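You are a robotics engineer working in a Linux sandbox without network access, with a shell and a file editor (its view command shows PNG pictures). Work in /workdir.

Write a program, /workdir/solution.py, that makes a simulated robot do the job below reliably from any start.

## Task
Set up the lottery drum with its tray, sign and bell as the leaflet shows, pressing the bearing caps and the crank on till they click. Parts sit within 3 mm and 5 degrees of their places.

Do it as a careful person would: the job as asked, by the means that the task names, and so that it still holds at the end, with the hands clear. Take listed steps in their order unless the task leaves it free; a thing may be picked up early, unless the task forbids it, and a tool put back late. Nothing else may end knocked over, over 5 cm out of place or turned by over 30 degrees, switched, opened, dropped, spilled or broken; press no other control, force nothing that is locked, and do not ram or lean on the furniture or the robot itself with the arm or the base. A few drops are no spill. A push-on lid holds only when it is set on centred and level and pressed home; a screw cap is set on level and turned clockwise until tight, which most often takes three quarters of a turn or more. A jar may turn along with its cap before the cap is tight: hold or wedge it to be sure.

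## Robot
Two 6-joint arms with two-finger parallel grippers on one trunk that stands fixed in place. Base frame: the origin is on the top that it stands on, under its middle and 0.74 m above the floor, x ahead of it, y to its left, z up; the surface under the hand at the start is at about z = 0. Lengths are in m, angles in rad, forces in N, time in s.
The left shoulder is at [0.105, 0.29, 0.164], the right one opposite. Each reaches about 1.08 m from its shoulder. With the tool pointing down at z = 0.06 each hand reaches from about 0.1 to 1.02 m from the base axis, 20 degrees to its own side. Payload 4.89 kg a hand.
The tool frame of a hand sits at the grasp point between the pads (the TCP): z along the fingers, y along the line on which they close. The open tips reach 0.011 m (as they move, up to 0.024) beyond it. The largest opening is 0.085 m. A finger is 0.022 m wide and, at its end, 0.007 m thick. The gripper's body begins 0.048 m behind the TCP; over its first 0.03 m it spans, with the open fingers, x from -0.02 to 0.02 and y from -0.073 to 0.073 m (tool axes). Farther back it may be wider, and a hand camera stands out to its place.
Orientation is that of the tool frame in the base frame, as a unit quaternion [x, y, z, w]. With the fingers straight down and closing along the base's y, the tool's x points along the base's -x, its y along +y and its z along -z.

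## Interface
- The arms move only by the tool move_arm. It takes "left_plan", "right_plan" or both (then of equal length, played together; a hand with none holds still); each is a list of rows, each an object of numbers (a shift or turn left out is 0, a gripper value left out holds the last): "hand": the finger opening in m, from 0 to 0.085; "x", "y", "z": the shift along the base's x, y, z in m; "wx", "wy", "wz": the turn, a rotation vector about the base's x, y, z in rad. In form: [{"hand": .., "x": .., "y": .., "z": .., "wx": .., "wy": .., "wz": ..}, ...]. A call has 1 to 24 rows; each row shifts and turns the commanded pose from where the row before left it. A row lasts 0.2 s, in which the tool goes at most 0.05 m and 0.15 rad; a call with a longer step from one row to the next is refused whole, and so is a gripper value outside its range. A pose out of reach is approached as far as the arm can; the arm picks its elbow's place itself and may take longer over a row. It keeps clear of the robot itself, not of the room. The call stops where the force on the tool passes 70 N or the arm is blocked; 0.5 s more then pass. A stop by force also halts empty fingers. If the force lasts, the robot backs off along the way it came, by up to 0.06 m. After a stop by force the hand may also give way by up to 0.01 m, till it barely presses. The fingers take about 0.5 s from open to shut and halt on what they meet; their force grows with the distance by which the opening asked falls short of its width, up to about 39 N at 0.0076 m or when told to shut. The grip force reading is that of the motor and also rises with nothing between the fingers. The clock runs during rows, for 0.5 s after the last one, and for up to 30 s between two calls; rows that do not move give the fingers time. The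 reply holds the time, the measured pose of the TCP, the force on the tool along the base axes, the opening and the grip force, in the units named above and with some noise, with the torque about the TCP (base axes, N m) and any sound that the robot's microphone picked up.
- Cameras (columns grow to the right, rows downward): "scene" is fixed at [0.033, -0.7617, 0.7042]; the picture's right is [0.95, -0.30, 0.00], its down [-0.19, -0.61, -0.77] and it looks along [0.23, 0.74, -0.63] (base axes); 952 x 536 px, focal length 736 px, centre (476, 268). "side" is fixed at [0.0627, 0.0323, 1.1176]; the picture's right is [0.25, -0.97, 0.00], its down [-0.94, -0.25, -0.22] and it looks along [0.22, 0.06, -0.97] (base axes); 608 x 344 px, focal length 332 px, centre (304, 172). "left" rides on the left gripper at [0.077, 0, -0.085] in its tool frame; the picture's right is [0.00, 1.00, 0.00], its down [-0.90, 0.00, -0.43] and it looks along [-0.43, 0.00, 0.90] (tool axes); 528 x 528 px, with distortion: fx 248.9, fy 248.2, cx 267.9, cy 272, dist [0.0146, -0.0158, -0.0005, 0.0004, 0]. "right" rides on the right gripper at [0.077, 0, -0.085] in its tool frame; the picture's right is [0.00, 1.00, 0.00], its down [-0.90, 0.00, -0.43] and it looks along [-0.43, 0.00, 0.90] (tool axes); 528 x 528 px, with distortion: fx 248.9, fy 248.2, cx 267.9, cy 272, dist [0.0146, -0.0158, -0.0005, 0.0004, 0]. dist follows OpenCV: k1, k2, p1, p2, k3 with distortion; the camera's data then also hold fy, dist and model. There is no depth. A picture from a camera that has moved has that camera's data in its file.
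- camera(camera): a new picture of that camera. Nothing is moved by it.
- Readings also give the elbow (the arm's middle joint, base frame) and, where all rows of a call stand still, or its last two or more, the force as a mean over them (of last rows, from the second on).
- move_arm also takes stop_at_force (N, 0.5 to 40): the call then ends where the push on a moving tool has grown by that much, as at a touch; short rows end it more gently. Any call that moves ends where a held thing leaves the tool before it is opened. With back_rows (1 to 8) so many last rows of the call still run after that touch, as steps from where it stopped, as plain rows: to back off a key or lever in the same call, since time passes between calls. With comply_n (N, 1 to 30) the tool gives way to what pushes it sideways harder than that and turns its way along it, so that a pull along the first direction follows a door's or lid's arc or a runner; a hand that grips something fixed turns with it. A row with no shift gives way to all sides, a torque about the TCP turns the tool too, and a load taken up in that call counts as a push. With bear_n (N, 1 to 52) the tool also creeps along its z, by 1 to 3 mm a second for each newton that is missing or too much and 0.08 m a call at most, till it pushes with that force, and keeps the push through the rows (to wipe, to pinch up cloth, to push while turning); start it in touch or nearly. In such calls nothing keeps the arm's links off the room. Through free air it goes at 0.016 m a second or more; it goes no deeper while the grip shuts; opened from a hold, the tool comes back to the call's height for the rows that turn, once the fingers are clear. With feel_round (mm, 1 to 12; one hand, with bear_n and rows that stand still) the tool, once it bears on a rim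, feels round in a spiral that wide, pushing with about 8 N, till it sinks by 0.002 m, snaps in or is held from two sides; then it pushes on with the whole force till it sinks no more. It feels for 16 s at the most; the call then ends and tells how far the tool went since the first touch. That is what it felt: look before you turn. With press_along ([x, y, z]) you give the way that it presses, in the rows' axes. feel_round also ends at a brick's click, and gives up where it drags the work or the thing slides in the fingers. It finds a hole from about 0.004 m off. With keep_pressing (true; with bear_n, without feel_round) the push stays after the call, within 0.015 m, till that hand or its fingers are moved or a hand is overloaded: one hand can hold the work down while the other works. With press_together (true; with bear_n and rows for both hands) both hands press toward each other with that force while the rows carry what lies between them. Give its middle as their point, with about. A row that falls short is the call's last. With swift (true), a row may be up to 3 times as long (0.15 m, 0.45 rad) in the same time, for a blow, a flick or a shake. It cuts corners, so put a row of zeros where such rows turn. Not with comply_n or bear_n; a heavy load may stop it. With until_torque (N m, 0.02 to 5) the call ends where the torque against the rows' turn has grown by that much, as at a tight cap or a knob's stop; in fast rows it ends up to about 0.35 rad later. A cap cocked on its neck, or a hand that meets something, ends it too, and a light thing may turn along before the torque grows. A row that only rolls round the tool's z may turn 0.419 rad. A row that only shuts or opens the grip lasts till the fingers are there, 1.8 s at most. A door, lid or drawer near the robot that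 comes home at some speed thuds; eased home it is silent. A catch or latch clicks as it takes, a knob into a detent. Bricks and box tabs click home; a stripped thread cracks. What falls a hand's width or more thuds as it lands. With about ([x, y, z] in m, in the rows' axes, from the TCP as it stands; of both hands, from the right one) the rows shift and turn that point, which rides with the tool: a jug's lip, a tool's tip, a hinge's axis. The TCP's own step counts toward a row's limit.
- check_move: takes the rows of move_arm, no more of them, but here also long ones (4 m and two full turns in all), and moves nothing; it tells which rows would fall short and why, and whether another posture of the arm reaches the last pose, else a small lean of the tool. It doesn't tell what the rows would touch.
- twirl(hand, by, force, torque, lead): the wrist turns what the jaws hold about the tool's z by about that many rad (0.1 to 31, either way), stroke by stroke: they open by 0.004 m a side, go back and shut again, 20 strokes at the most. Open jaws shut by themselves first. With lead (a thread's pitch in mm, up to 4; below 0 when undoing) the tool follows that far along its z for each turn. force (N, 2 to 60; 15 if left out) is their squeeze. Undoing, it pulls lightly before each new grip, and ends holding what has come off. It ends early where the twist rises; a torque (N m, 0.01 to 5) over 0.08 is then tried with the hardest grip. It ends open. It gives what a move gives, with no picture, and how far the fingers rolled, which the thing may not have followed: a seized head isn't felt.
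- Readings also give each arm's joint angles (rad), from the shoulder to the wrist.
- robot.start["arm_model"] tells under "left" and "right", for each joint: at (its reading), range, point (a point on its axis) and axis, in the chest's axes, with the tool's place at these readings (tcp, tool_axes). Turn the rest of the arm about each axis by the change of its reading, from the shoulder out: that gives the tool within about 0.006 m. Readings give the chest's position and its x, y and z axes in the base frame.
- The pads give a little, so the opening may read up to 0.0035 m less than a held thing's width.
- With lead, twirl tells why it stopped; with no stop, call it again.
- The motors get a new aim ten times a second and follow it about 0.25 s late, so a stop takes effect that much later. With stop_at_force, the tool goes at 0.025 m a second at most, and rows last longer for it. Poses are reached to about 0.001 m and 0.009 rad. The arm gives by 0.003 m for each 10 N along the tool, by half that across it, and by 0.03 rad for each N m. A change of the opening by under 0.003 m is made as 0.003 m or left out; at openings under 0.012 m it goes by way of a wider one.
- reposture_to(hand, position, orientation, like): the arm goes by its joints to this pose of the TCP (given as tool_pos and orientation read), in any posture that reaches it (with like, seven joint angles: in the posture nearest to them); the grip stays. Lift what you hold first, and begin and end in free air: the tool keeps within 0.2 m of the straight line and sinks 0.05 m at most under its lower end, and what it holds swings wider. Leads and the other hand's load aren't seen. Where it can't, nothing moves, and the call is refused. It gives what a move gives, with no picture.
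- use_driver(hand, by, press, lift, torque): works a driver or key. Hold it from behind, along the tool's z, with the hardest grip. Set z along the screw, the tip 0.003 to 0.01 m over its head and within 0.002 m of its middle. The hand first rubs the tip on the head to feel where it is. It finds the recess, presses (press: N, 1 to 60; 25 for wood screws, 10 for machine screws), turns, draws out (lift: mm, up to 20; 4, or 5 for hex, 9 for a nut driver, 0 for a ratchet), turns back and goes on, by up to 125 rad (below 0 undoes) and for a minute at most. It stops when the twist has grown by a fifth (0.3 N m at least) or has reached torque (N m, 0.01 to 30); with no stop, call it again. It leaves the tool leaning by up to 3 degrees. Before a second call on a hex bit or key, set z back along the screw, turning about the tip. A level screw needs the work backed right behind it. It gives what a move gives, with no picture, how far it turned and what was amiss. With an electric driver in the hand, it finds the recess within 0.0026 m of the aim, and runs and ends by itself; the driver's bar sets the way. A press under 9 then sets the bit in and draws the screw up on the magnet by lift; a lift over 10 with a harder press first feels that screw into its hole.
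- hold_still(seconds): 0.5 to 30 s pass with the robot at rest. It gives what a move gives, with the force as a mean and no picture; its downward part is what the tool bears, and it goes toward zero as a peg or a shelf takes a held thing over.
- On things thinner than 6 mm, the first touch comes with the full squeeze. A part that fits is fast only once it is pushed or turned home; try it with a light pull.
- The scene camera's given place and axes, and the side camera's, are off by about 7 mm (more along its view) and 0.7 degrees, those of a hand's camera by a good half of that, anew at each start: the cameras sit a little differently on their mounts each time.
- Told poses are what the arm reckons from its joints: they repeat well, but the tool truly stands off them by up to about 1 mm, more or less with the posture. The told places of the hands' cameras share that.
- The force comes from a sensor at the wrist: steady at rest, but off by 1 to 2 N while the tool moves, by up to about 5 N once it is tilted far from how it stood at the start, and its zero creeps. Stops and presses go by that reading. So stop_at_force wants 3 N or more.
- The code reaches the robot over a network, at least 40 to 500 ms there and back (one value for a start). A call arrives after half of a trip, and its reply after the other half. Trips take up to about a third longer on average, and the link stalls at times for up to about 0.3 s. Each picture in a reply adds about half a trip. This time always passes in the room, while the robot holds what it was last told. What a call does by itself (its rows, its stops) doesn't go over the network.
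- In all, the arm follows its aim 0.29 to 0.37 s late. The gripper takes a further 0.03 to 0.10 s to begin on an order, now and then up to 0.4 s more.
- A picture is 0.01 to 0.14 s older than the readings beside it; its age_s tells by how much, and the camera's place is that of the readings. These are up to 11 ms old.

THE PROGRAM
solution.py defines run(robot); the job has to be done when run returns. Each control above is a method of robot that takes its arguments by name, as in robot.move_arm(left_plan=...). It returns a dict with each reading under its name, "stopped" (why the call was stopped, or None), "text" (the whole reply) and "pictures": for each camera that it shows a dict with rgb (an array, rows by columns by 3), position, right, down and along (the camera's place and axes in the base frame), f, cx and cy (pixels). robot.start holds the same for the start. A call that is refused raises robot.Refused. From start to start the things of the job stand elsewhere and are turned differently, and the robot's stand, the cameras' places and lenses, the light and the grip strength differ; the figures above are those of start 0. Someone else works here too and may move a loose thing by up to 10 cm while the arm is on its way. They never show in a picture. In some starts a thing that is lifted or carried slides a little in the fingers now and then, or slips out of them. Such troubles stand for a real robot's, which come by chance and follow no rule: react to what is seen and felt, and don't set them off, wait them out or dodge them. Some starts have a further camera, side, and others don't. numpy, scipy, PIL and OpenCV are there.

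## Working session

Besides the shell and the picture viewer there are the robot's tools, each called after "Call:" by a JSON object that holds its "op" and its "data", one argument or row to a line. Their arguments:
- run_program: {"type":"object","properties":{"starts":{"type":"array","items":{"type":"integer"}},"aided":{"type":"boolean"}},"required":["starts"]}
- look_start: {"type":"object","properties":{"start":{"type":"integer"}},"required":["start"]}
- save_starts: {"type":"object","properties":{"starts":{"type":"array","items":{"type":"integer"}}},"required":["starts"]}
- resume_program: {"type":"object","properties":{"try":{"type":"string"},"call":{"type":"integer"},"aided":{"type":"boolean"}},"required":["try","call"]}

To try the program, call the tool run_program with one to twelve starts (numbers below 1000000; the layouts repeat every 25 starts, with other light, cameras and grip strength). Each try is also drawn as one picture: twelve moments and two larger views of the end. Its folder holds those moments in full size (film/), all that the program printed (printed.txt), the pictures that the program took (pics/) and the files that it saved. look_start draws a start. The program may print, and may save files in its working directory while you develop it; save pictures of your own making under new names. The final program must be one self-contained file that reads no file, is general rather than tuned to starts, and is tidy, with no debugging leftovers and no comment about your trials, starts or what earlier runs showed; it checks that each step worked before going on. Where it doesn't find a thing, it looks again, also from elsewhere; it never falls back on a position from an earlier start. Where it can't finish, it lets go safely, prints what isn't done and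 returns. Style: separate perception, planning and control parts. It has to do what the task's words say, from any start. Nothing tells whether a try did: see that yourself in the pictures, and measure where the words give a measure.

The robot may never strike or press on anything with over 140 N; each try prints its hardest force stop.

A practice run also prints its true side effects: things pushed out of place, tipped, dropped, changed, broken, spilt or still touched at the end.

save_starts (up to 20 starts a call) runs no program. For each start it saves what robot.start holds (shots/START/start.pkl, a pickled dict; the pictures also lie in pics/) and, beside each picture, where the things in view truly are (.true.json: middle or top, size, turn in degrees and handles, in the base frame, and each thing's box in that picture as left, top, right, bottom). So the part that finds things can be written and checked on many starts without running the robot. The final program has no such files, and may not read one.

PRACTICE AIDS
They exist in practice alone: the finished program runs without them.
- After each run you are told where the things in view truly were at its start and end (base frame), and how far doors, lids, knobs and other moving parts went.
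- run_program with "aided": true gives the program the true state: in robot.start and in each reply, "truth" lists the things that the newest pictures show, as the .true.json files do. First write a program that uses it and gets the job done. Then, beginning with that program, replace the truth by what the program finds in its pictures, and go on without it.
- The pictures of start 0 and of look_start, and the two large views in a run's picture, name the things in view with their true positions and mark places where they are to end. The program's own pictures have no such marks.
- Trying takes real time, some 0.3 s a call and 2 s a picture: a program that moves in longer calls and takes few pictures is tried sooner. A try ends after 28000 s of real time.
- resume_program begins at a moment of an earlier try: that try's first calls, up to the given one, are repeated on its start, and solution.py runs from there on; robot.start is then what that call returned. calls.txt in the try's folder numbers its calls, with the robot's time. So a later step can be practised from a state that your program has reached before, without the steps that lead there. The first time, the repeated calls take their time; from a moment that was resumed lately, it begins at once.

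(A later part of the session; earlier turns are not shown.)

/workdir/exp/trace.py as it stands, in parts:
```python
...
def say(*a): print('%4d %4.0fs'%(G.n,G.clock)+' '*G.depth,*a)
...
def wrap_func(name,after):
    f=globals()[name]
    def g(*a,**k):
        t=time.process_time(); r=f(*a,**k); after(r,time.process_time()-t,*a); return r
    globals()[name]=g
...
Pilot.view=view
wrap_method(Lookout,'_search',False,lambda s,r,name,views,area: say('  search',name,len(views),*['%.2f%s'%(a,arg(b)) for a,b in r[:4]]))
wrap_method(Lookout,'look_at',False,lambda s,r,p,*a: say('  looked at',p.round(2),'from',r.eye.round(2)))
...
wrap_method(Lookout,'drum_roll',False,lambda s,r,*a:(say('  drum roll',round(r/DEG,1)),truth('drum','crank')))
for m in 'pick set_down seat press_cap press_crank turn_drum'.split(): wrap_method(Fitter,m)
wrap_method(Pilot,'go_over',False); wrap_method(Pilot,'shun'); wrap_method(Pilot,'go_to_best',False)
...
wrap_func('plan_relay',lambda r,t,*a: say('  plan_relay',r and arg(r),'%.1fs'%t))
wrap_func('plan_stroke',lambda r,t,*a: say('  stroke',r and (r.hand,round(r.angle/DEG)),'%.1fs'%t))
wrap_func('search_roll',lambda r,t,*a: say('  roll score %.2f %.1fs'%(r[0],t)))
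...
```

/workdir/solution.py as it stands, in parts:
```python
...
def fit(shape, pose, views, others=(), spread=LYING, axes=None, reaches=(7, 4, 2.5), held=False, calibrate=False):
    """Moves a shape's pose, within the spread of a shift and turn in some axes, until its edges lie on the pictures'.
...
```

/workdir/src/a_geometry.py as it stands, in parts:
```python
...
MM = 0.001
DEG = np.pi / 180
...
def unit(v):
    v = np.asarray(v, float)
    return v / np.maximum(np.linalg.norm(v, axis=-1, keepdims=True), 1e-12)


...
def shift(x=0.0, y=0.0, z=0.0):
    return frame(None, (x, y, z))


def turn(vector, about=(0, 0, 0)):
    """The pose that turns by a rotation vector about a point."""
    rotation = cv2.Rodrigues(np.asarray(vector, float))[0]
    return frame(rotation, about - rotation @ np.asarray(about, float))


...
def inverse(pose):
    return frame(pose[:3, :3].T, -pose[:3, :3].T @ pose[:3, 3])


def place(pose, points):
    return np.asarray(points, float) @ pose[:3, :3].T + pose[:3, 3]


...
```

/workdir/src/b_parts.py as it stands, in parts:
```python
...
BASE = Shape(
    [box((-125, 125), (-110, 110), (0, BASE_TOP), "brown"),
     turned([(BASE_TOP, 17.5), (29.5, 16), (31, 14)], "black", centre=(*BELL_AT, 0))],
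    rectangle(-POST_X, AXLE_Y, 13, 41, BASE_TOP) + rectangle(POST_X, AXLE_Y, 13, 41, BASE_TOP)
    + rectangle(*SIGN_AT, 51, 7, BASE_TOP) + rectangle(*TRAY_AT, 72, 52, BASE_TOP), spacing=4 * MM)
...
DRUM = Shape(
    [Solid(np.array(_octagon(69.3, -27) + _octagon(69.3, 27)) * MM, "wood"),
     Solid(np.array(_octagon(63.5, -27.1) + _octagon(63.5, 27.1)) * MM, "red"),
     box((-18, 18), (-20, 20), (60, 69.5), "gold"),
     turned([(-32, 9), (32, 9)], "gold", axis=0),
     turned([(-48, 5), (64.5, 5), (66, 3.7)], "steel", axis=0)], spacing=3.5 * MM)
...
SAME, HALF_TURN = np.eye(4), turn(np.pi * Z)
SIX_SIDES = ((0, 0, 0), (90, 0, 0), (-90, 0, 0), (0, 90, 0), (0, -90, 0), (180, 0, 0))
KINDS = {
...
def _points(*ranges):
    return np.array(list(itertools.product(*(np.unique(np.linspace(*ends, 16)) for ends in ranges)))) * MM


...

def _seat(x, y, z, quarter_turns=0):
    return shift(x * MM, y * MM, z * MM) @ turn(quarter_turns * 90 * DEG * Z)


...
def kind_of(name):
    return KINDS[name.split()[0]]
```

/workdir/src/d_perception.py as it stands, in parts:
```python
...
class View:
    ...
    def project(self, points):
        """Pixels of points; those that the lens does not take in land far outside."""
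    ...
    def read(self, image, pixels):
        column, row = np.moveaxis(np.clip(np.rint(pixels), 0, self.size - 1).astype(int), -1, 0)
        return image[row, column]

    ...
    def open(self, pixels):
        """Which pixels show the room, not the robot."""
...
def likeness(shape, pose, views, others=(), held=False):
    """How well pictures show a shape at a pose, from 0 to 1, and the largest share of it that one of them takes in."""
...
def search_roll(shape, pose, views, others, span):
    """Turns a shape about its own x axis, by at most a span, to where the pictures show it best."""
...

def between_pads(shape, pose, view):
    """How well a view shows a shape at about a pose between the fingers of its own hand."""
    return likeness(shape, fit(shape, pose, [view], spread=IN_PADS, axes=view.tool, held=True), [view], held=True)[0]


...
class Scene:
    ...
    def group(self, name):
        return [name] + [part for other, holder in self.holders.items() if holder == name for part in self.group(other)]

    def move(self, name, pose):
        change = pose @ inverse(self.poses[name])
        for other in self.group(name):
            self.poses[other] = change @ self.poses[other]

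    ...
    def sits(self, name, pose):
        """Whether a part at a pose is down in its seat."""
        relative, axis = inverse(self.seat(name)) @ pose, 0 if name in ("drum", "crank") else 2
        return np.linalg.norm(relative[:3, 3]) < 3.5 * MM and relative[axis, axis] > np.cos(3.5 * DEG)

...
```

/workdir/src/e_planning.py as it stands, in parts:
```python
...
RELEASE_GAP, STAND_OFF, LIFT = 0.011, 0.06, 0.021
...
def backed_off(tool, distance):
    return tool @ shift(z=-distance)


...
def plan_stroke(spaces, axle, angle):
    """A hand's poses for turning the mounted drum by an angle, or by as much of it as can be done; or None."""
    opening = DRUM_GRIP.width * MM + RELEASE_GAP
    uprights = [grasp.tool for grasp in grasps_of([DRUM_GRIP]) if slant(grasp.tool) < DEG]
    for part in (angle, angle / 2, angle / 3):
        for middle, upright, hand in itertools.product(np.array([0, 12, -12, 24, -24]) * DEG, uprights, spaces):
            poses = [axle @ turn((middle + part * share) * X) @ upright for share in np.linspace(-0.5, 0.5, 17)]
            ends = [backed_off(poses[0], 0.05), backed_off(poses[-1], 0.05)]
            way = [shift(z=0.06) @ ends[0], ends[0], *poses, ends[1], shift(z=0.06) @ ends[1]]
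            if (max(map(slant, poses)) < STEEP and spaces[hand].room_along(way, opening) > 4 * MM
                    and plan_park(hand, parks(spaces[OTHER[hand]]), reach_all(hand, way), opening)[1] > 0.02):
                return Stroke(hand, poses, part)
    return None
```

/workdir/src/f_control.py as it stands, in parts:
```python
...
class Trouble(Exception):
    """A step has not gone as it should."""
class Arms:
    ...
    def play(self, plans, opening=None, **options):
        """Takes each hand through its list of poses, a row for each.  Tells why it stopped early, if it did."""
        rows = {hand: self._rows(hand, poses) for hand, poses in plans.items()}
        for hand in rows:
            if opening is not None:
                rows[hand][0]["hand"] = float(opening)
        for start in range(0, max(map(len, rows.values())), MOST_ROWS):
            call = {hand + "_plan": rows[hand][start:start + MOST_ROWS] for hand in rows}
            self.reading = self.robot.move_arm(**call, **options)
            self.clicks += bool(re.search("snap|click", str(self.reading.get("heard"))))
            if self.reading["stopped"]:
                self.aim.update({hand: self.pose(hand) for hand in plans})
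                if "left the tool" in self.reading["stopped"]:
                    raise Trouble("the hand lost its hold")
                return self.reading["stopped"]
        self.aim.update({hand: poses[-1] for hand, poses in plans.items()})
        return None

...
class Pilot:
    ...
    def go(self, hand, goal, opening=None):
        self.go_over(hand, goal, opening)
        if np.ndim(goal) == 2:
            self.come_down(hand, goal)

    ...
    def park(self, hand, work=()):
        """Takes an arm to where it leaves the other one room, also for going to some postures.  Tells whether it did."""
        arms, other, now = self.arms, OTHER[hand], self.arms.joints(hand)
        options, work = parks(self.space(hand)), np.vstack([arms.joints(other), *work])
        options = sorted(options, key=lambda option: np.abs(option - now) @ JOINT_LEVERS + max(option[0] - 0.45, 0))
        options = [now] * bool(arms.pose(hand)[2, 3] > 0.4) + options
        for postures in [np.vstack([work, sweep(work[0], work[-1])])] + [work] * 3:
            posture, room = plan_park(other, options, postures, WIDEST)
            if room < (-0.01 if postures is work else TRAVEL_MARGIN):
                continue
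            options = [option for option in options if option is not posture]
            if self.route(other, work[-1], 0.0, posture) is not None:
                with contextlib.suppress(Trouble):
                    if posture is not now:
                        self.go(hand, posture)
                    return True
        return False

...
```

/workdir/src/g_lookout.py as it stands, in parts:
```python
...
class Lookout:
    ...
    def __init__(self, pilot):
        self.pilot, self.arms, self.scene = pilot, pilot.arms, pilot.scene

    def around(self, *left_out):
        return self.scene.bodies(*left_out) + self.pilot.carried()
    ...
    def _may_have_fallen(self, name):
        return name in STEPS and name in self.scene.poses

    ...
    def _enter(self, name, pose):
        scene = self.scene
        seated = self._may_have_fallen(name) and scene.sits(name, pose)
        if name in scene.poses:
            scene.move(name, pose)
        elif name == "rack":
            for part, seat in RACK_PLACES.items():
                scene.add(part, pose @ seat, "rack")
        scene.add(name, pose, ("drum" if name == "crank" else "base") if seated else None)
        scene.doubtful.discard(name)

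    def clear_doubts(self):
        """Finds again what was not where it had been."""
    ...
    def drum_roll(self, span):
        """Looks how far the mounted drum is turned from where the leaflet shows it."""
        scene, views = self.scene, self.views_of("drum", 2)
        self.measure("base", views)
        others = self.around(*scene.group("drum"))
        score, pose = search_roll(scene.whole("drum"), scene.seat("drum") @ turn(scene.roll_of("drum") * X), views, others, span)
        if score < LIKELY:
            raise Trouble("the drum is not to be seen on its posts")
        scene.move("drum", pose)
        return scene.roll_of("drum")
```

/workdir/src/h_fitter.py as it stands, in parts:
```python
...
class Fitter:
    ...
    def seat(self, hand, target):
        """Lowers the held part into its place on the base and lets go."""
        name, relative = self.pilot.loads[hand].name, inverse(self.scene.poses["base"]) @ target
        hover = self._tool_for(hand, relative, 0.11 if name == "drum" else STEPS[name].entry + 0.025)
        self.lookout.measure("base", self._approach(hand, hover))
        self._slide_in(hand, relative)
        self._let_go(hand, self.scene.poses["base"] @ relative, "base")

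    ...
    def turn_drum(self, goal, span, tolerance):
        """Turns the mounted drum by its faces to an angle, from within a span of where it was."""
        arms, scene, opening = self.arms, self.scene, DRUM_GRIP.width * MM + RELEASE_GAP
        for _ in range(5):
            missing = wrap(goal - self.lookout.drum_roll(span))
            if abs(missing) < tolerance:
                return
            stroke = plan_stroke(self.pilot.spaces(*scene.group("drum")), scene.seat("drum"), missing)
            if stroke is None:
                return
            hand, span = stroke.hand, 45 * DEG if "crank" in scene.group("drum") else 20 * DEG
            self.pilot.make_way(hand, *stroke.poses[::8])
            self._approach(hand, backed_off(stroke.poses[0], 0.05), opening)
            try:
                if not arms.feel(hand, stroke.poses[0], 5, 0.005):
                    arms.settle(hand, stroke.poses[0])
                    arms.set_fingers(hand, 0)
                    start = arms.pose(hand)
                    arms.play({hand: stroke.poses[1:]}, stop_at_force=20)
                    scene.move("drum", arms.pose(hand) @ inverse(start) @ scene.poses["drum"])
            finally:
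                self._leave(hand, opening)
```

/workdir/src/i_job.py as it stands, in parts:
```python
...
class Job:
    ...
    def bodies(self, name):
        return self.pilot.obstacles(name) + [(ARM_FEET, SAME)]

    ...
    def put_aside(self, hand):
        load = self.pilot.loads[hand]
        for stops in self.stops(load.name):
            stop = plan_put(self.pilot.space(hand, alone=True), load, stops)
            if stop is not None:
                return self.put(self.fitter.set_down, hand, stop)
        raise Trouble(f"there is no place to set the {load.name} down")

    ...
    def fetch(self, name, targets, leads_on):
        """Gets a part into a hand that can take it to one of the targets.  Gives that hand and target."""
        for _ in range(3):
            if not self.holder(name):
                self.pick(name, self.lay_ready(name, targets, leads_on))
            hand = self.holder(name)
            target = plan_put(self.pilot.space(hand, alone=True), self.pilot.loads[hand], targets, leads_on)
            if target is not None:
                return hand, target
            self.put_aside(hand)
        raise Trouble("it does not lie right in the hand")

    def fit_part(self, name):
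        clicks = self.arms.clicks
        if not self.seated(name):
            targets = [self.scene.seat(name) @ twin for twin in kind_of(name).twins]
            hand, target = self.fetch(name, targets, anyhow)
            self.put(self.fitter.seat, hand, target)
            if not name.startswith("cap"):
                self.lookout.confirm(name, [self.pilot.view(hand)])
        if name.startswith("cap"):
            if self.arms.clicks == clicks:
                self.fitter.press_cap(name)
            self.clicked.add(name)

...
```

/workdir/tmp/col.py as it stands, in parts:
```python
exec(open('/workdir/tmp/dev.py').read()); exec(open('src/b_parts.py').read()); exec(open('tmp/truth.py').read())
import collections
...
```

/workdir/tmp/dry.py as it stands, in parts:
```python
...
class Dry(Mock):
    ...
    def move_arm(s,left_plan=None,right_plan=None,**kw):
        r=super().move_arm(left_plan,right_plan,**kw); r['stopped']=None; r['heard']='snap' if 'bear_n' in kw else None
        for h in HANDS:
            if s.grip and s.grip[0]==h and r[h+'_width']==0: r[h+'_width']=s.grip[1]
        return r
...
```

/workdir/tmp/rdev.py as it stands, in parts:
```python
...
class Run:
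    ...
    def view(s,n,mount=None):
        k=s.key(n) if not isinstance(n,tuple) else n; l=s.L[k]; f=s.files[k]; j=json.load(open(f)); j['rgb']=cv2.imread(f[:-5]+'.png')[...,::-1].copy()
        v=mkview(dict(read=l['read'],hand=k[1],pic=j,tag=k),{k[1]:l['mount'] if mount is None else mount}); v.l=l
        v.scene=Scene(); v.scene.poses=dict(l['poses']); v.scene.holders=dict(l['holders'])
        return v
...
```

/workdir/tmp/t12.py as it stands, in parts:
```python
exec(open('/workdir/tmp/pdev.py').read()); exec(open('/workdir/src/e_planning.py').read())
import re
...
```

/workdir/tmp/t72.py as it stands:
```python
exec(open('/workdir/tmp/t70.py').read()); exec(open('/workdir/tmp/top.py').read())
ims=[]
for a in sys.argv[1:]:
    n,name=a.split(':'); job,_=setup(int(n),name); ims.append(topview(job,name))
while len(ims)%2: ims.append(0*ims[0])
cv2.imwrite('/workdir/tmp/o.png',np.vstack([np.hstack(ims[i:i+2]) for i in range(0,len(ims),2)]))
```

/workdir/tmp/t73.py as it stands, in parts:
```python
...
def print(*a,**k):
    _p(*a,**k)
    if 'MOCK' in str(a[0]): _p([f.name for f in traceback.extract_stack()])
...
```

```bash
cd /workdir && cat tmp/dry.py; cat tmp/t73.py
```

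```text
# planning-only dry run: perception replaced by truth
import sys,traceback
exec(open('/workdir/tmp/rdev.py').read()); exec(open('/workdir/tmp/mock.py').read())
ATTEMPTS=2
class Dry(Mock):
    def __init__(s,n):
        super().__init__(n); s.job=None; s.grip=None
    def check_move(s,**k): return {}
    def move_arm(s,left_plan=None,right_plan=None,**kw):
        r=super().move_arm(left_plan,right_plan,**kw); r['stopped']=None; r['heard']='snap' if 'bear_n' in kw else None
        for h in HANDS:
            if s.grip and s.grip[0]==h and r[h+'_width']==0: r[h+'_width']=s.grip[1]
        return r
@functools.lru_cache(None)
def known(): return [make(n).true for n in range(12)]
def synth(seed):
    R=np.random.default_rng(seed); job=make(seed%12); L=job.true['leaflet']; K=known()
    balls=np.vstack([forward(h,job.arms.joints(h))[1][0] for h in HANDS]); rad=np.tile(BALL_RADII,2)
    while True:
        P={'leaflet':L}; B=[(LEAFLET,L),(MAST,SAME),(ARM_FEET,SAME)]
        for k in 'base drum rack crank bell tray'.split()+['cap 1','cap 2']:
            sh=FULL_RACK if k=='rack' else kind_of(k).shape
            for _ in range(30):
                src=K[R.integers(12)]; p=L@inverse(src['leaflet'])@src[k if k[:3]!='cap' else 'cap %d'%R.integers(1,3)]
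                a=R.uniform(-180,180) if k[:3] in('cap','tra') else R.uniform(-12,12)+(90*R.integers(4) if k=='base' and R.uniform()<0.4 else 0)
                p=shift(*R.uniform(-0.025,0.025,2))@turn(a*DEG*Z,place(p,sh.centre))@p; pts=place(p,sh.probes)
                if room_among(pts,B).min()>0.013 and min(room_among(place(q,o.probes),[(sh,p)]).min() for o,q in B)>0.013 and (np.linalg.norm(pts[:,None]-balls,axis=2)-rad).min()>0.01: break
            else: break
            P[k]=p; B.append((sh,p))
        else: break
    job.true=P; return job
def make(n,things=None):
    if n>=100: return synth(n)
    D=pickle.load(open(f'/workdir/runs/006_start{n+25}/data.pkl','rb')); T=[(NAMES[t['name']],)+true_pose(t) for t in D['truth']]
    m=Dry(n); job=Job(m); m.job=job; P={}
    for k,sh,p in T: P.setdefault(k,[]).append(p)
    P={k:v[0] for k,v in P.items() if k not in('cap','post','sign')}|{'cap 1':P['cap'][0],'cap 2':P['cap'][1],'_sign':P['sign'][0]}
    if (inverse(P['rack'])@P['_sign'])[1,3]<0: P['rack']=P['rack']@HALF_TURN
    job.true=P; job.n=n; return job
class V:
    def __init__(s,T): s.tool=T; s.eye=place(T,CAMERA[:3,3])
Pilot.view=lambda s,hand,picture=None: V(s.arms.pose(hand))
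search_leaflet=lambda views:(1,JOB.true['leaflet'])
walls_around=lambda leaflet,views:pickle.load(open("/workdir/tmp/walls.pkl","rb"))[JOB.n]
WALL=0.55
fit=lambda shape,pose,*a,**k:pose
slid_in_hand=lambda shape,g,views:g
between_pads=lambda *a:1
def _find(s,name,views=None,sure=0):
    if name in s.scene.poses:
        pt=place(s.scene.poses[name],kind_of(name).shape.centre); s.look_at(pt*(1,1,0)+0.02*Z,0.28,s.scene.group(name)); return s._enter(name,JOB.true.get('lost '+name,s.scene.poses[name]))
    s._enter(name,JOB.true[name])
Lookout.find=_find; Lookout.review=lambda s,v:None; Lookout.measure=lambda s,n,v:None; Lookout.shows=lambda s,n,v:1
def _roll(s,span): s.views_of('drum',2); return s.scene.roll_of('drum')
Lookout.drum_roll=_roll
def _pk(s,hand,rel,out): s._line_up(hand,rel,0); return 0
Fitter._peck=_pk
def _po(s,hand,rel,stand): s._line_up(hand,rel,0); return True
Fitter._push_on=_po
_feel=Arms.feel
def feel(s,hand,target,force,step=0.004):
    _feel(s,hand,target,force,step); f=sys._getframe(1).f_code.co_name
    if f=='set_down' and step<0.002: _feel(s,hand,shift(z=0.012)@target,force); return True
    if f=='drag' and step<0.002: _feel(s,hand,shift(z=0.005)@target,force); return True
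    if f=='press_cap': _feel(s,hand,shift(z=0.006)@target,force); return True
    return False
Arms.feel=feel
_pick=Fitter.pick
def pick(s,name,carry):
    s.arms.robot.grip=(carry.hand,carry.grasp.width); LOGS.append('%s:%s/%.0f/%.0f-%.0f°/%.1f'%(name,carry.hand[0],carry.grasp.width*1e3,slant(s.scene.poses[name]@carry.grasp.tool)/DEG,slant(carry.target@carry.grasp.tool)/DEG,carry.cost)); _pick(s,name,carry)
Fitter.pick=pick
_dr=Fitter.drag
def dr(s,name,d):
    _dr(s,name,d); LOGS.append('drag%s'%(d.way[:2]*100).round().astype(int)); sc=s.scene; k=kind_of(name); P=sc.poses[name]
    pts=place(P,k.shape.probes)
    if name!='drum' and room_among(pts,sc.bodies(name)).min()>0.004:
        o=[(P[2,:3]@(r@t)[2,:3],r@t) for r in k.rests for t in k.twins]; r=max(o,key=first)[1]; c=place(P,k.shape.centre)
        a=max(np.arange(72)*5*DEG,key=lambda a:np.trace((turn(a*Z)@r)[:3,:3].T@P[:3,:3])); sc.poses[name]=shift(c[0],c[1],float(sc.floor(c[None])[0]))@turn(a*Z)@r
Fitter.drag=dr
_lg=Fitter._let_go
def lg(s,*a): s.arms.robot.grip=None; _lg(s,*a)
Fitter._let_go=lg
_td=Fitter.turn_drum
def td(s,*a): _td(s,*a); LOGS.append('roll %.0f'%(s.scene.roll_of('drum')/DEG))
Fitter.turn_drum=td
def dry(n,hook=None):
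    global JOB,LOGS
    JOB=make(n); LOGS=[]; t=time.time()
    if hook: hook(JOB)
    try: JOB.assemble()
    except Trouble as e: print('STOPPED',e)
    JOB.withdraw()
    print(n,'OK' if all(map(JOB.done,STEPS)) else 'FAILED','sim %.0f cpu %.0f'%(JOB.arms.reading['clock'],time.time()-t),*LOGS,flush=True)
if __name__=='__main__' and len(sys.argv)>1 and sys.argv[0].endswith('dry.py'):
    for n in map(int,sys.argv[1:]): dry(n)
def why(space,joints,opening,load=None):
    import copy
    names={id(k.shape):n for n,k in KINDS.items()}|{id(MAST):'mast',id(NEXT_PLACE):'next'}
    def part(**k):
        s=copy.copy(space); s.bodies=[]; s.planes=np.array([(0,0,1,9.)]); s.pans=(-9,9); s.shunned=[]; s.other_balls=space.other_balls[:1]; s.other_radii=space.other_radii[:1]
        vars(s).update(k); return s.clearance(joints,opening,load).min()
    own=part(); out={'self':own}
    for i,p in enumerate(space.planes): out['plane%d'%i]=part(planes=p[None])
    for i,b in enumerate(space.bodies): out[names.get(id(b[0]),'gripper')+str(i)]=part(bodies=[b])
    out['pans']=part(pans=space.pans); out['otherarm']=part(other_balls=space.other_balls,other_radii=space.other_radii)
    return {k:round(v*1000) for k,v in out.items() if v<0.03 and (k=='self' or v<own)}
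def upto(n,name,job=None):
    """Scene with the steps before name done."""
    global JOB,LOGS
    JOB=job or make(n); LOGS=[]; sc=JOB.scene; sc.add('leaflet',JOB.true['leaflet']); sc.walls=walls_around(None,None); JOB.pilot.least_pans.clear()
    for k in 'base rack drum bell tray crank'.split()+['cap 1','cap 2']: JOB.lookout._enter(k,JOB.true[k])
    for k in STEPS:
        if k==name: break
        sc.add(k,sc.seat(k),'drum' if k=='crank' else 'base')
    return JOB
def explain(job,name,pose,top=6):
    kind=kind_of(name); sp=job.pilot.spaces(name)
    for h in HANDS:
        R=[]
        for g in grasps_of([*kind.grips,*kind.spares]):
            T=pose@g.tool; e=_effort(sp[h],T,STEEPEST)
            if np.isfinite(e):
                o=release_opening(g); R.append((grasp_room(sp[h],kind.shape,pose,g,o),g,T,o))
        R.sort(key=first,reverse=True); print(' ',h,len(R),'reachable,',sum(r[0]>WORK_MARGIN for r in R),'free; pans',np.round(sp[h].pans,2))
        for room,g,T,o in R[:top]:
            ps=[shift(z=u)@T for u in(0,.015,.04,.07,.1)]; q=reach_all(h,ps); q2=reach_all(h,[backed_off(T,b) for b in(0,.02,.04,.06)])
            print('     room %.0f w%.0f slant %.0f z'%(room*1e3,g.width*1e3,slant(T)/DEG),T[:3,2].round(1),'x',T[:3,0].round(1),None if q is None else why(sp[h],q,g.width),None if q2 is None else why(sp[h],q2,o),'other %.0f'%(1e3*plan_park(h,parks(sp[OTHER[h]]),work_of(h,T),o)[1]))
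src=open('/workdir/tmp/t52.py').read(); exec(open('/workdir/tmp/t70.py').read()); exec(src[src.index('_pr=plan_route'):src.index('_f=Job.lay_ready')]); G=[0]
n,name=sys.argv[1].split(':'); job,_=setup(int(n),name)
_p=print
def print(*a,**k):
    _p(*a,**k)
    if 'MOCK' in str(a[0]): _p([f.name for f in traceback.extract_stack()])
with contextlib.suppress(Trouble): job.persist(name,functools.partial(job.do_step,name))
print(LOGS)
```

```bash
cd /workdir && cat > tmp/t74.py <<'E'
exec(open('/workdir/tmp/rdev.py').read())
import re
np.set_printoptions(precision=2,suppress=True,linewidth=200)
tiles=[]
for st in (50,51,52,57,59):
    R=Run(20,st); txt=open(R.d+'/printed.txt').read()
    for m in re.finditer(r'(?m)^ *(\d+) +\d+s +drum roll (\S+)',txt):
        n,roll=int(m[1]),float(m[2]); ks=sorted(k for k in R.L if k[0]<=n)[-2:]; V=[R.view(k) for k in ks]; sc=V[-1].scene
        if 'crank' in sc.group('drum'): continue
        sc.move('base',fit(BASE,sc.poses['base'],V,sc.bodies('base')))
        O=sc.bodies('drum'); s,p=search_roll(DRUM,sc.seat('drum')@turn(roll*DEG*X),V,O,1*DEG)
        print(st,n,roll,np.array([likeness(DRUM,p@turn(k*45*DEG*X),V,O)[0] for k in range(8)]))
        for v in V[:1]:
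            c=v.project(p[:3,3]).astype(int); im=(v.light**(1/2.2)*255).astype(np.uint8)[...,::-1]
            tiles.append(cv2.getRectSubPix(np.ascontiguousarray(im),(260,260),tuple(map(float,c))))
tiles+= [tiles[0]*0]*(-len(tiles)%5)
cv2.imwrite('/workdir/tmp/o.png',np.vstack([np.hstack(tiles[i:i+5]) for i in range(0,len(tiles),5)]))
E
python tmp/t74.py
```

```text
50 625 -9.1 [0.65 0.54 0.73 0.75 0.74 0.74 0.7  0.39]
50 644 -89.4 [0.78 0.42 0.43 0.52 0.77 0.79 0.76 0.78]
51 617 8.6 [0.85 0.66 0.87 0.88 0.88 0.87 0.71 0.45]
51 638 -45.1 [0.84 0.43 0.61 0.83 0.83 0.83 0.84 0.64]
51 657 -89.9 [0.78 0.45 0.46 0.65 0.87 0.87 0.87 0.87]
52 1251 -9.0 [0.85 0.45 0.73 0.79 0.75 0.77 0.78 0.58]
52 1270 -89.9 [0.71 0.44 0.46 0.58 0.83 0.83 0.82 0.83]
57 943 -9.1 [0.69 0.56 0.75 0.78 0.76 0.77 0.72 0.41]
57 962 -91.3 [0.81 0.48 0.49 0.61 0.83 0.84 0.86 0.87]
59 636 -8.7 [0.83 0.46 0.69 0.76 0.78 0.77 0.79 0.6 ]
59 656 -45.3 [0.86 0.47 0.55 0.77 0.77 0.77 0.82 0.78]
59 675 -91.1 [0.83 0.5  0.5  0.61 0.82 0.81 0.82 0.85]
```

View /workdir/tmp/o.png

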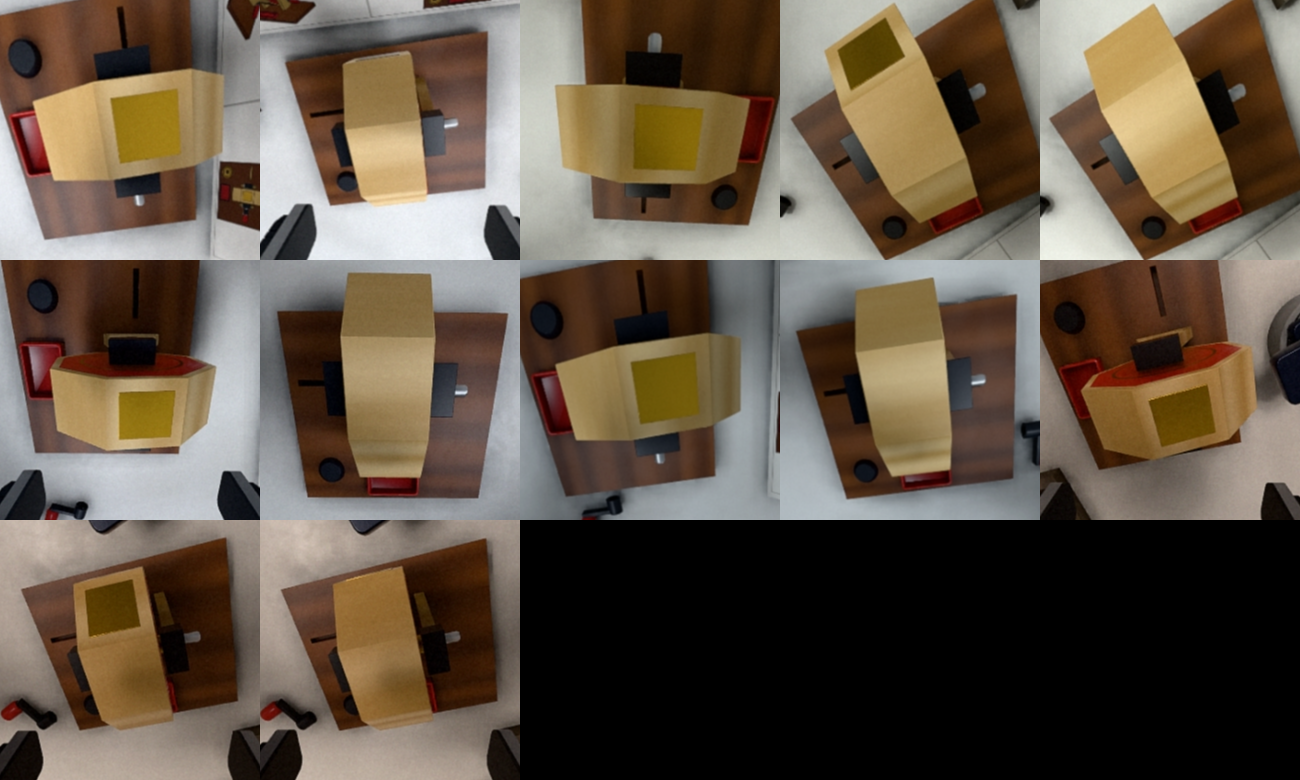

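```bash
cd /workdir && python - <<'E'
import re
def sub(f,a,b,n=1):
    s=open(f).read(); assert s.count(a)==n,(f,a,s.count(a)); open(f,'w').write(s.replace(a,b))
sub('src/b_parts.py','''SIX_SIDES = (''','''DRUM_FACES = [turn(k * 45 * DEG * X) for k in range(8)]
SIX_SIDES = (''')
sub('src/b_parts.py','''

def _seat(x, y, z, quarter_turns=0):''','''HATCH, BESIDE_HATCH = _points((-13, 13), (-15, 15), (69.3, 69.3)), _points((-22.5, -22.5), (-22, 22), (69.3, 69.3))


def _seat(x, y, z, quarter_turns=0):''')
sub('src/d_perception.py','''def between_pads(''','''def hatch_contrasts(pose, views):
    """For each face of the drum's rim: how much yellower than its borders its middle is seen to be."""
    contrasts = np.zeros(len(DRUM_FACES))
    for (index, face), view in itertools.product(enumerate(pose @ DRUM_FACES), views):
        patches = [view.project(place(face, points)) for points in (HATCH, BESIDE_HATCH, BESIDE_HATCH * (-1, 1, 1))]
        if unit(place(inverse(face), view.eye) - HATCH.mean(axis=0))[2] > 0.3 and view.open(np.vstack(patches)).all():
            middle, *borders = (np.median(view.read(view.tones[..., 1], pixels)) for pixels in patches)
            contrasts[index] = max(contrasts[index], middle - max(borders))
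    return contrasts


def between_pads(''')
E
cat > tmp/t74.py <<'E'
exec(open('/workdir/tmp/rdev.py').read())
import re
np.set_printoptions(precision=3,suppress=True,linewidth=200)
for d in sorted(glob.glob('/workdir/runs/0[12]*_start*/views.pkl')):
    r,st=map(int,re.findall(r'(\d+)_start(\d+)',d)[0]); txt=open(os.path.dirname(d)+'/printed.txt').read()
    if 'drum roll' not in txt: continue
    try: R=Run(r,st)
    except Exception as e: continue
    for m in re.finditer(r'(?m)^ *(\d+) +\d+s +drum roll (\S+)',txt):
        try:
            n,roll=int(m[1]),float(m[2]); ks=sorted(k for k in R.L if k[0]<=n)[-2:]; V=[R.view(k) for k in ks]; sc=V[-1].scene
        except Exception as e: break
        if 'crank' in sc.group('drum'): continue
        sc.move('base',fit(BASE,sc.poses['base'],V,sc.bodies('base')))
        print(r,st,n,roll,hatch_contrasts(sc.seat('drum')@turn(roll*DEG*X),V))
E
python tmp/t74.py; sed -n 125,140p src/b_parts.py
```

```text
20 50 625 -9.1 [0.203 0.001 0.    0.    0.    0.    0.    0.013]
20 50 644 -89.4 [0.    0.001 0.    0.004 0.    0.    0.    0.   ]
20 51 617 8.6 [0.213 0.    0.    0.    0.    0.    0.03  0.014]
20 51 638 -45.1 [0.243 0.001 0.    0.    0.    0.    0.    0.011]
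20 51 657 -89.9 [0.129 0.003 0.    0.003 0.    0.    0.    0.   ]
20 52 1251 -9.0 [0.23  0.    0.    0.    0.    0.    0.    0.006]
20 52 1270 -89.9 [0.    0.001 0.    0.006 0.    0.    0.    0.   ]
20 57 943 -9.1 [0.228 0.    0.    0.    0.    0.    0.    0.013]
20 57 962 -91.3 [0.133 0.002 0.    0.005 0.    0.    0.    0.   ]
20 59 636 -8.7 [0.226 0.    0.    0.    0.    0.    0.    0.005]
20 59 656 -45.3 [0.223 0.    0.    0.    0.    0.    0.    0.   ]
20 59 675 -91.1 [0.    0.001 0.    0.    0.    0.    0.    0.   ]

def _points(*ranges):
    return np.array(list(itertools.product(*(np.unique(np.linspace(*ends, 16)) for ends in ranges)))) * MM


# Some parts have the same outline when upside down.  These patches are plain at the right end and not at the other.
Patch = namedtuple("Patch", "points normals")
PLAIN_PATCHES = {"tray": Patch(_points((-32, 32), (-22, 22), (0.5, 0.5)), np.array([-Z])),
                 "cap": Patch(_points((-16, 16), (-7, 7), (22, 22)), np.array([Z])),
                 "sign": Patch(_points((-21, 21), (0, 0), (-10, 1)), np.array([Y, -Y]))}
HATCH, BESIDE_HATCH = _points((-13, 13), (-15, 15), (69.3, 69.3)), _points((-22.5, -22.5), (-22, 22), (69.3, 69.3))


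def _seat(x, y, z, quarter_turns=0):
    return shift(x * MM, y * MM, z * MM) @ turn(quarter_turns * 90 * DEG * Z)
```

```bash
cd /workdir && cat > tmp/ed.py <<'E'
def sub(f,a,b,n=1):
    f='/workdir/'+f; s=open(f).read(); assert s.count(a)==n,(f,a,s.count(a)); open(f,'w').write(s.replace(a,b))
E
python - <<'E'
exec(open('tmp/ed.py').read())
g='src/g_lookout.py'
sub(g,'''        self.pilot, self.arms, self.scene = pilot, pilot.arms, pilot.scene
''','''        self.pilot, self.arms, self.scene = pilot, pilot.arms, pilot.scene
        self.hatch_known = False
''')
sub(g,'''        seated = self._may_have_fallen(name) and scene.sits(name, pose)
''','''        seated = self._may_have_fallen(name) and scene.sits(name, pose)
        if name == "drum":
            self.hatch_known = not self._may_have_fallen(name)
''')
sub(g,'''        """Looks how far the mounted drum is turned from where the leaflet shows it."""''',
'''        """Looks how far the mounted drum is turned from where the leaflet shows it.  An unseen hatch is taken to be below."""''')
sub(g,'''            raise Trouble("the drum is not to be seen on its posts")
''','''            raise Trouble("the drum is not to be seen on its posts")
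        if not self.hatch_known and "crank" not in scene.group("drum"):
            contrasts, faces = hatch_contrasts(pose, views), pose @ DRUM_FACES
            self.hatch_known = contrasts.max() > 0.08
            pose = faces[np.argmax(contrasts if self.hatch_known else -faces[:, 2, 2])]
''')
h='src/h_fitter.py'
sub(h,'''        for _ in range(5):
            missing''','''        for _ in range(8):
            missing''')
sub(h,'backed_off(stroke.poses[0], 0.05)','backed_off(stroke.poses[0], STAND_OFF)')
e='src/e_planning.py'
sub(e,'''            ends = [backed_off(poses[0], 0.05), backed_off(poses[-1], 0.05)]
            way = [shift(z=0.06) @ ends[0], ends[0], *poses, ends[1], shift(z=0.06) @ ends[1]]''','''            ends = [backed_off(poses[0], STAND_OFF), backed_off(poses[-1], STAND_OFF)]
            way = [shift(z=0.05) @ ends[0], ends[0], *poses, ends[1], shift(z=0.05) @ ends[1]]''')
f='src/f_control.py'
sub(f,'''            self.reading = self.robot.move_arm(**call, **options)
''','''            try:
                self.reading = self.robot.move_arm(**call, **options)
            except self.robot.Refused as refusal:
                self.aim.update({hand: self.pose(hand) for hand in plans})
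                raise Trouble(f"a move was refused ({refusal})") from None
''')
j='src/i_job.py'
sub(j,'''            self.put_aside(hand)
        raise Trouble("it does''','''            self.put_aside(hand)
            self.lookout.clear_doubts()
        raise Trouble("it does''')
sub(j,'''for twin in kind_of(name).twins]''','''for twin in (DRUM_FACES if name == "drum" else kind_of(name).twins)]''')
sub('exp/trace.py','lambda s,r,name,views,area: say','lambda s,r,name,views,*a_: say')
sub('exp/trace.py',"press_cap press_crank turn_drum'","press_cap press_crank turn_drum drag'")
sub('exp/trace.py',"wrap_func('plan_stroke'","wrap_func('plan_drag',lambda r,t,*a: say('  plan_drag',r and (r.hand,r.way),'%.1fs'%t))\nwrap_func('hatch_contrasts',lambda r,t,*a: say('  hatch',r))\nwrap_method(Lookout,'_right_way_up',False,lambda s,r,name,pose,views: say('  way up %.2f -> %.2f'%(pose[2,2],r[2,2])))\nwrap_func('plan_stroke'")
E
timeout 280 python tmp/t73.py "7:cap 2" > tmp/a.txt 2>&1 & timeout 280 python tmp/t73.py "8:crank" > tmp/b.txt 2>&1; wait; cat tmp/a.txt tmp/b.txt
```

```text
NO ROUTE left ['cap 2:l/37/45-45°/3.4'] pans [-3.14  3.14] w 0.057 load None ['pick', 'pick', '_approach', 'go_over', 'route']
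    [ 0.88  0.46  1.16  1.63  1.57 -1.74] [ 0.39 -0.19  0.28] {'gripper14': 27} rise to 0.30 {'gripper14': 24}
    [1.18 0.88 1.11 1.62 2.28 2.11] [ 0.35 -0.23  0.07] {'self': 28, 'next12': 26, 'otherarm': -2} rise to 0.25 {'self': 28, 'otherarm': 1}
    other [-0.    0.    1.05  1.05  1.57 -0.  ] [ 0.5  -0.29  0.54]
cap 2: there is no free way for the left hand.
NO ROUTE left ['cap 2:l/37/45-45°/3.9'] pans [-3.14  3.14] w 0.057 load None ['pick', 'pick', '_approach', 'go_over', 'route']
    [ 0.88  0.46  1.16  1.63  1.57 -1.74] [ 0.39 -0.19  0.28] {'gripper14': 27} rise to 0.30 {'gripper14': 24}
    [1.18 0.88 1.11 1.62 2.28 2.11] [ 0.35 -0.23  0.07] {'self': 28, 'next12': 26, 'otherarm': -2} rise to 0.25 {'self': 28, 'otherarm': 1}
    other [-0.    0.    1.05  1.05  1.57 -0.  ] [ 0.5  -0.29  0.54]
cap 2: there is no free way for the left hand.
['cap 2:l/37/0-0°/0.6', 'cap 2:l/37/45-45°/3.4', 'cap 2:l/37/45-45°/3.9']
['roll -90', 'crank:r/22/33-0°/1.2', 'roll -0']
```

```bash
cd /workdir && python - <<'E'
exec(open('tmp/ed.py').read())
sub('src/f_control.py','''                        self.go(hand, posture)
                    return True
''','''                        self.go(hand, posture)
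                    return room > 4 * MM
''')
E
timeout 280 python tmp/t73.py "7:cap 2" > tmp/a.txt 2>&1 & timeout 280 python tmp/t72.py "11:sign" > tmp/b.txt 2>&1; wait; cat tmp/a.txt tmp/b.txt
```

```text
NO ROUTE left ['cap 2:l/37/45-45°/3.4'] pans [-3.14  3.14] w 0.057 load None ['pick', 'pick', '_approach', 'go_over', 'route']
    [ 0.88  0.46  1.16  1.63  1.57 -1.74] [ 0.39 -0.19  0.28] {'gripper14': 27} rise to 0.30 {'gripper14': 24}
    [1.18 0.88 1.11 1.62 2.28 2.11] [ 0.35 -0.23  0.07] {'self': 28, 'next12': 26, 'otherarm': -2} rise to 0.25 {'self': 28, 'otherarm': 1}
    other [-0.    0.    1.05  1.05  1.57 -0.  ] [ 0.5  -0.29  0.54]
cap 2: there is no free way for the left hand.
NO ROUTE left ['cap 2:l/37/45-45°/3.9'] pans [-3.14  3.14] w 0.057 load None ['pick', 'pick', '_approach', 'go_over', 'route']
    [ 0.88  0.46  1.16  1.63  1.57 -1.74] [ 0.39 -0.19  0.28] {'gripper14': 27} rise to 0.30 {'gripper14': 24}
    [1.18 0.88 1.11 1.62 2.28 2.11] [ 0.35 -0.23  0.07] {'self': 28, 'next12': 26, 'otherarm': -2} rise to 0.25 {'self': 28, 'otherarm': 1}
    other [-0.    0.    1.05  1.05  1.57 -0.  ] [ 0.5  -0.29  0.54]
cap 2: there is no free way for the left hand.
['cap 2:l/37/0-0°/0.6', 'cap 2:l/37/45-45°/3.4', 'cap 2:l/37/45-45°/3.9']
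```

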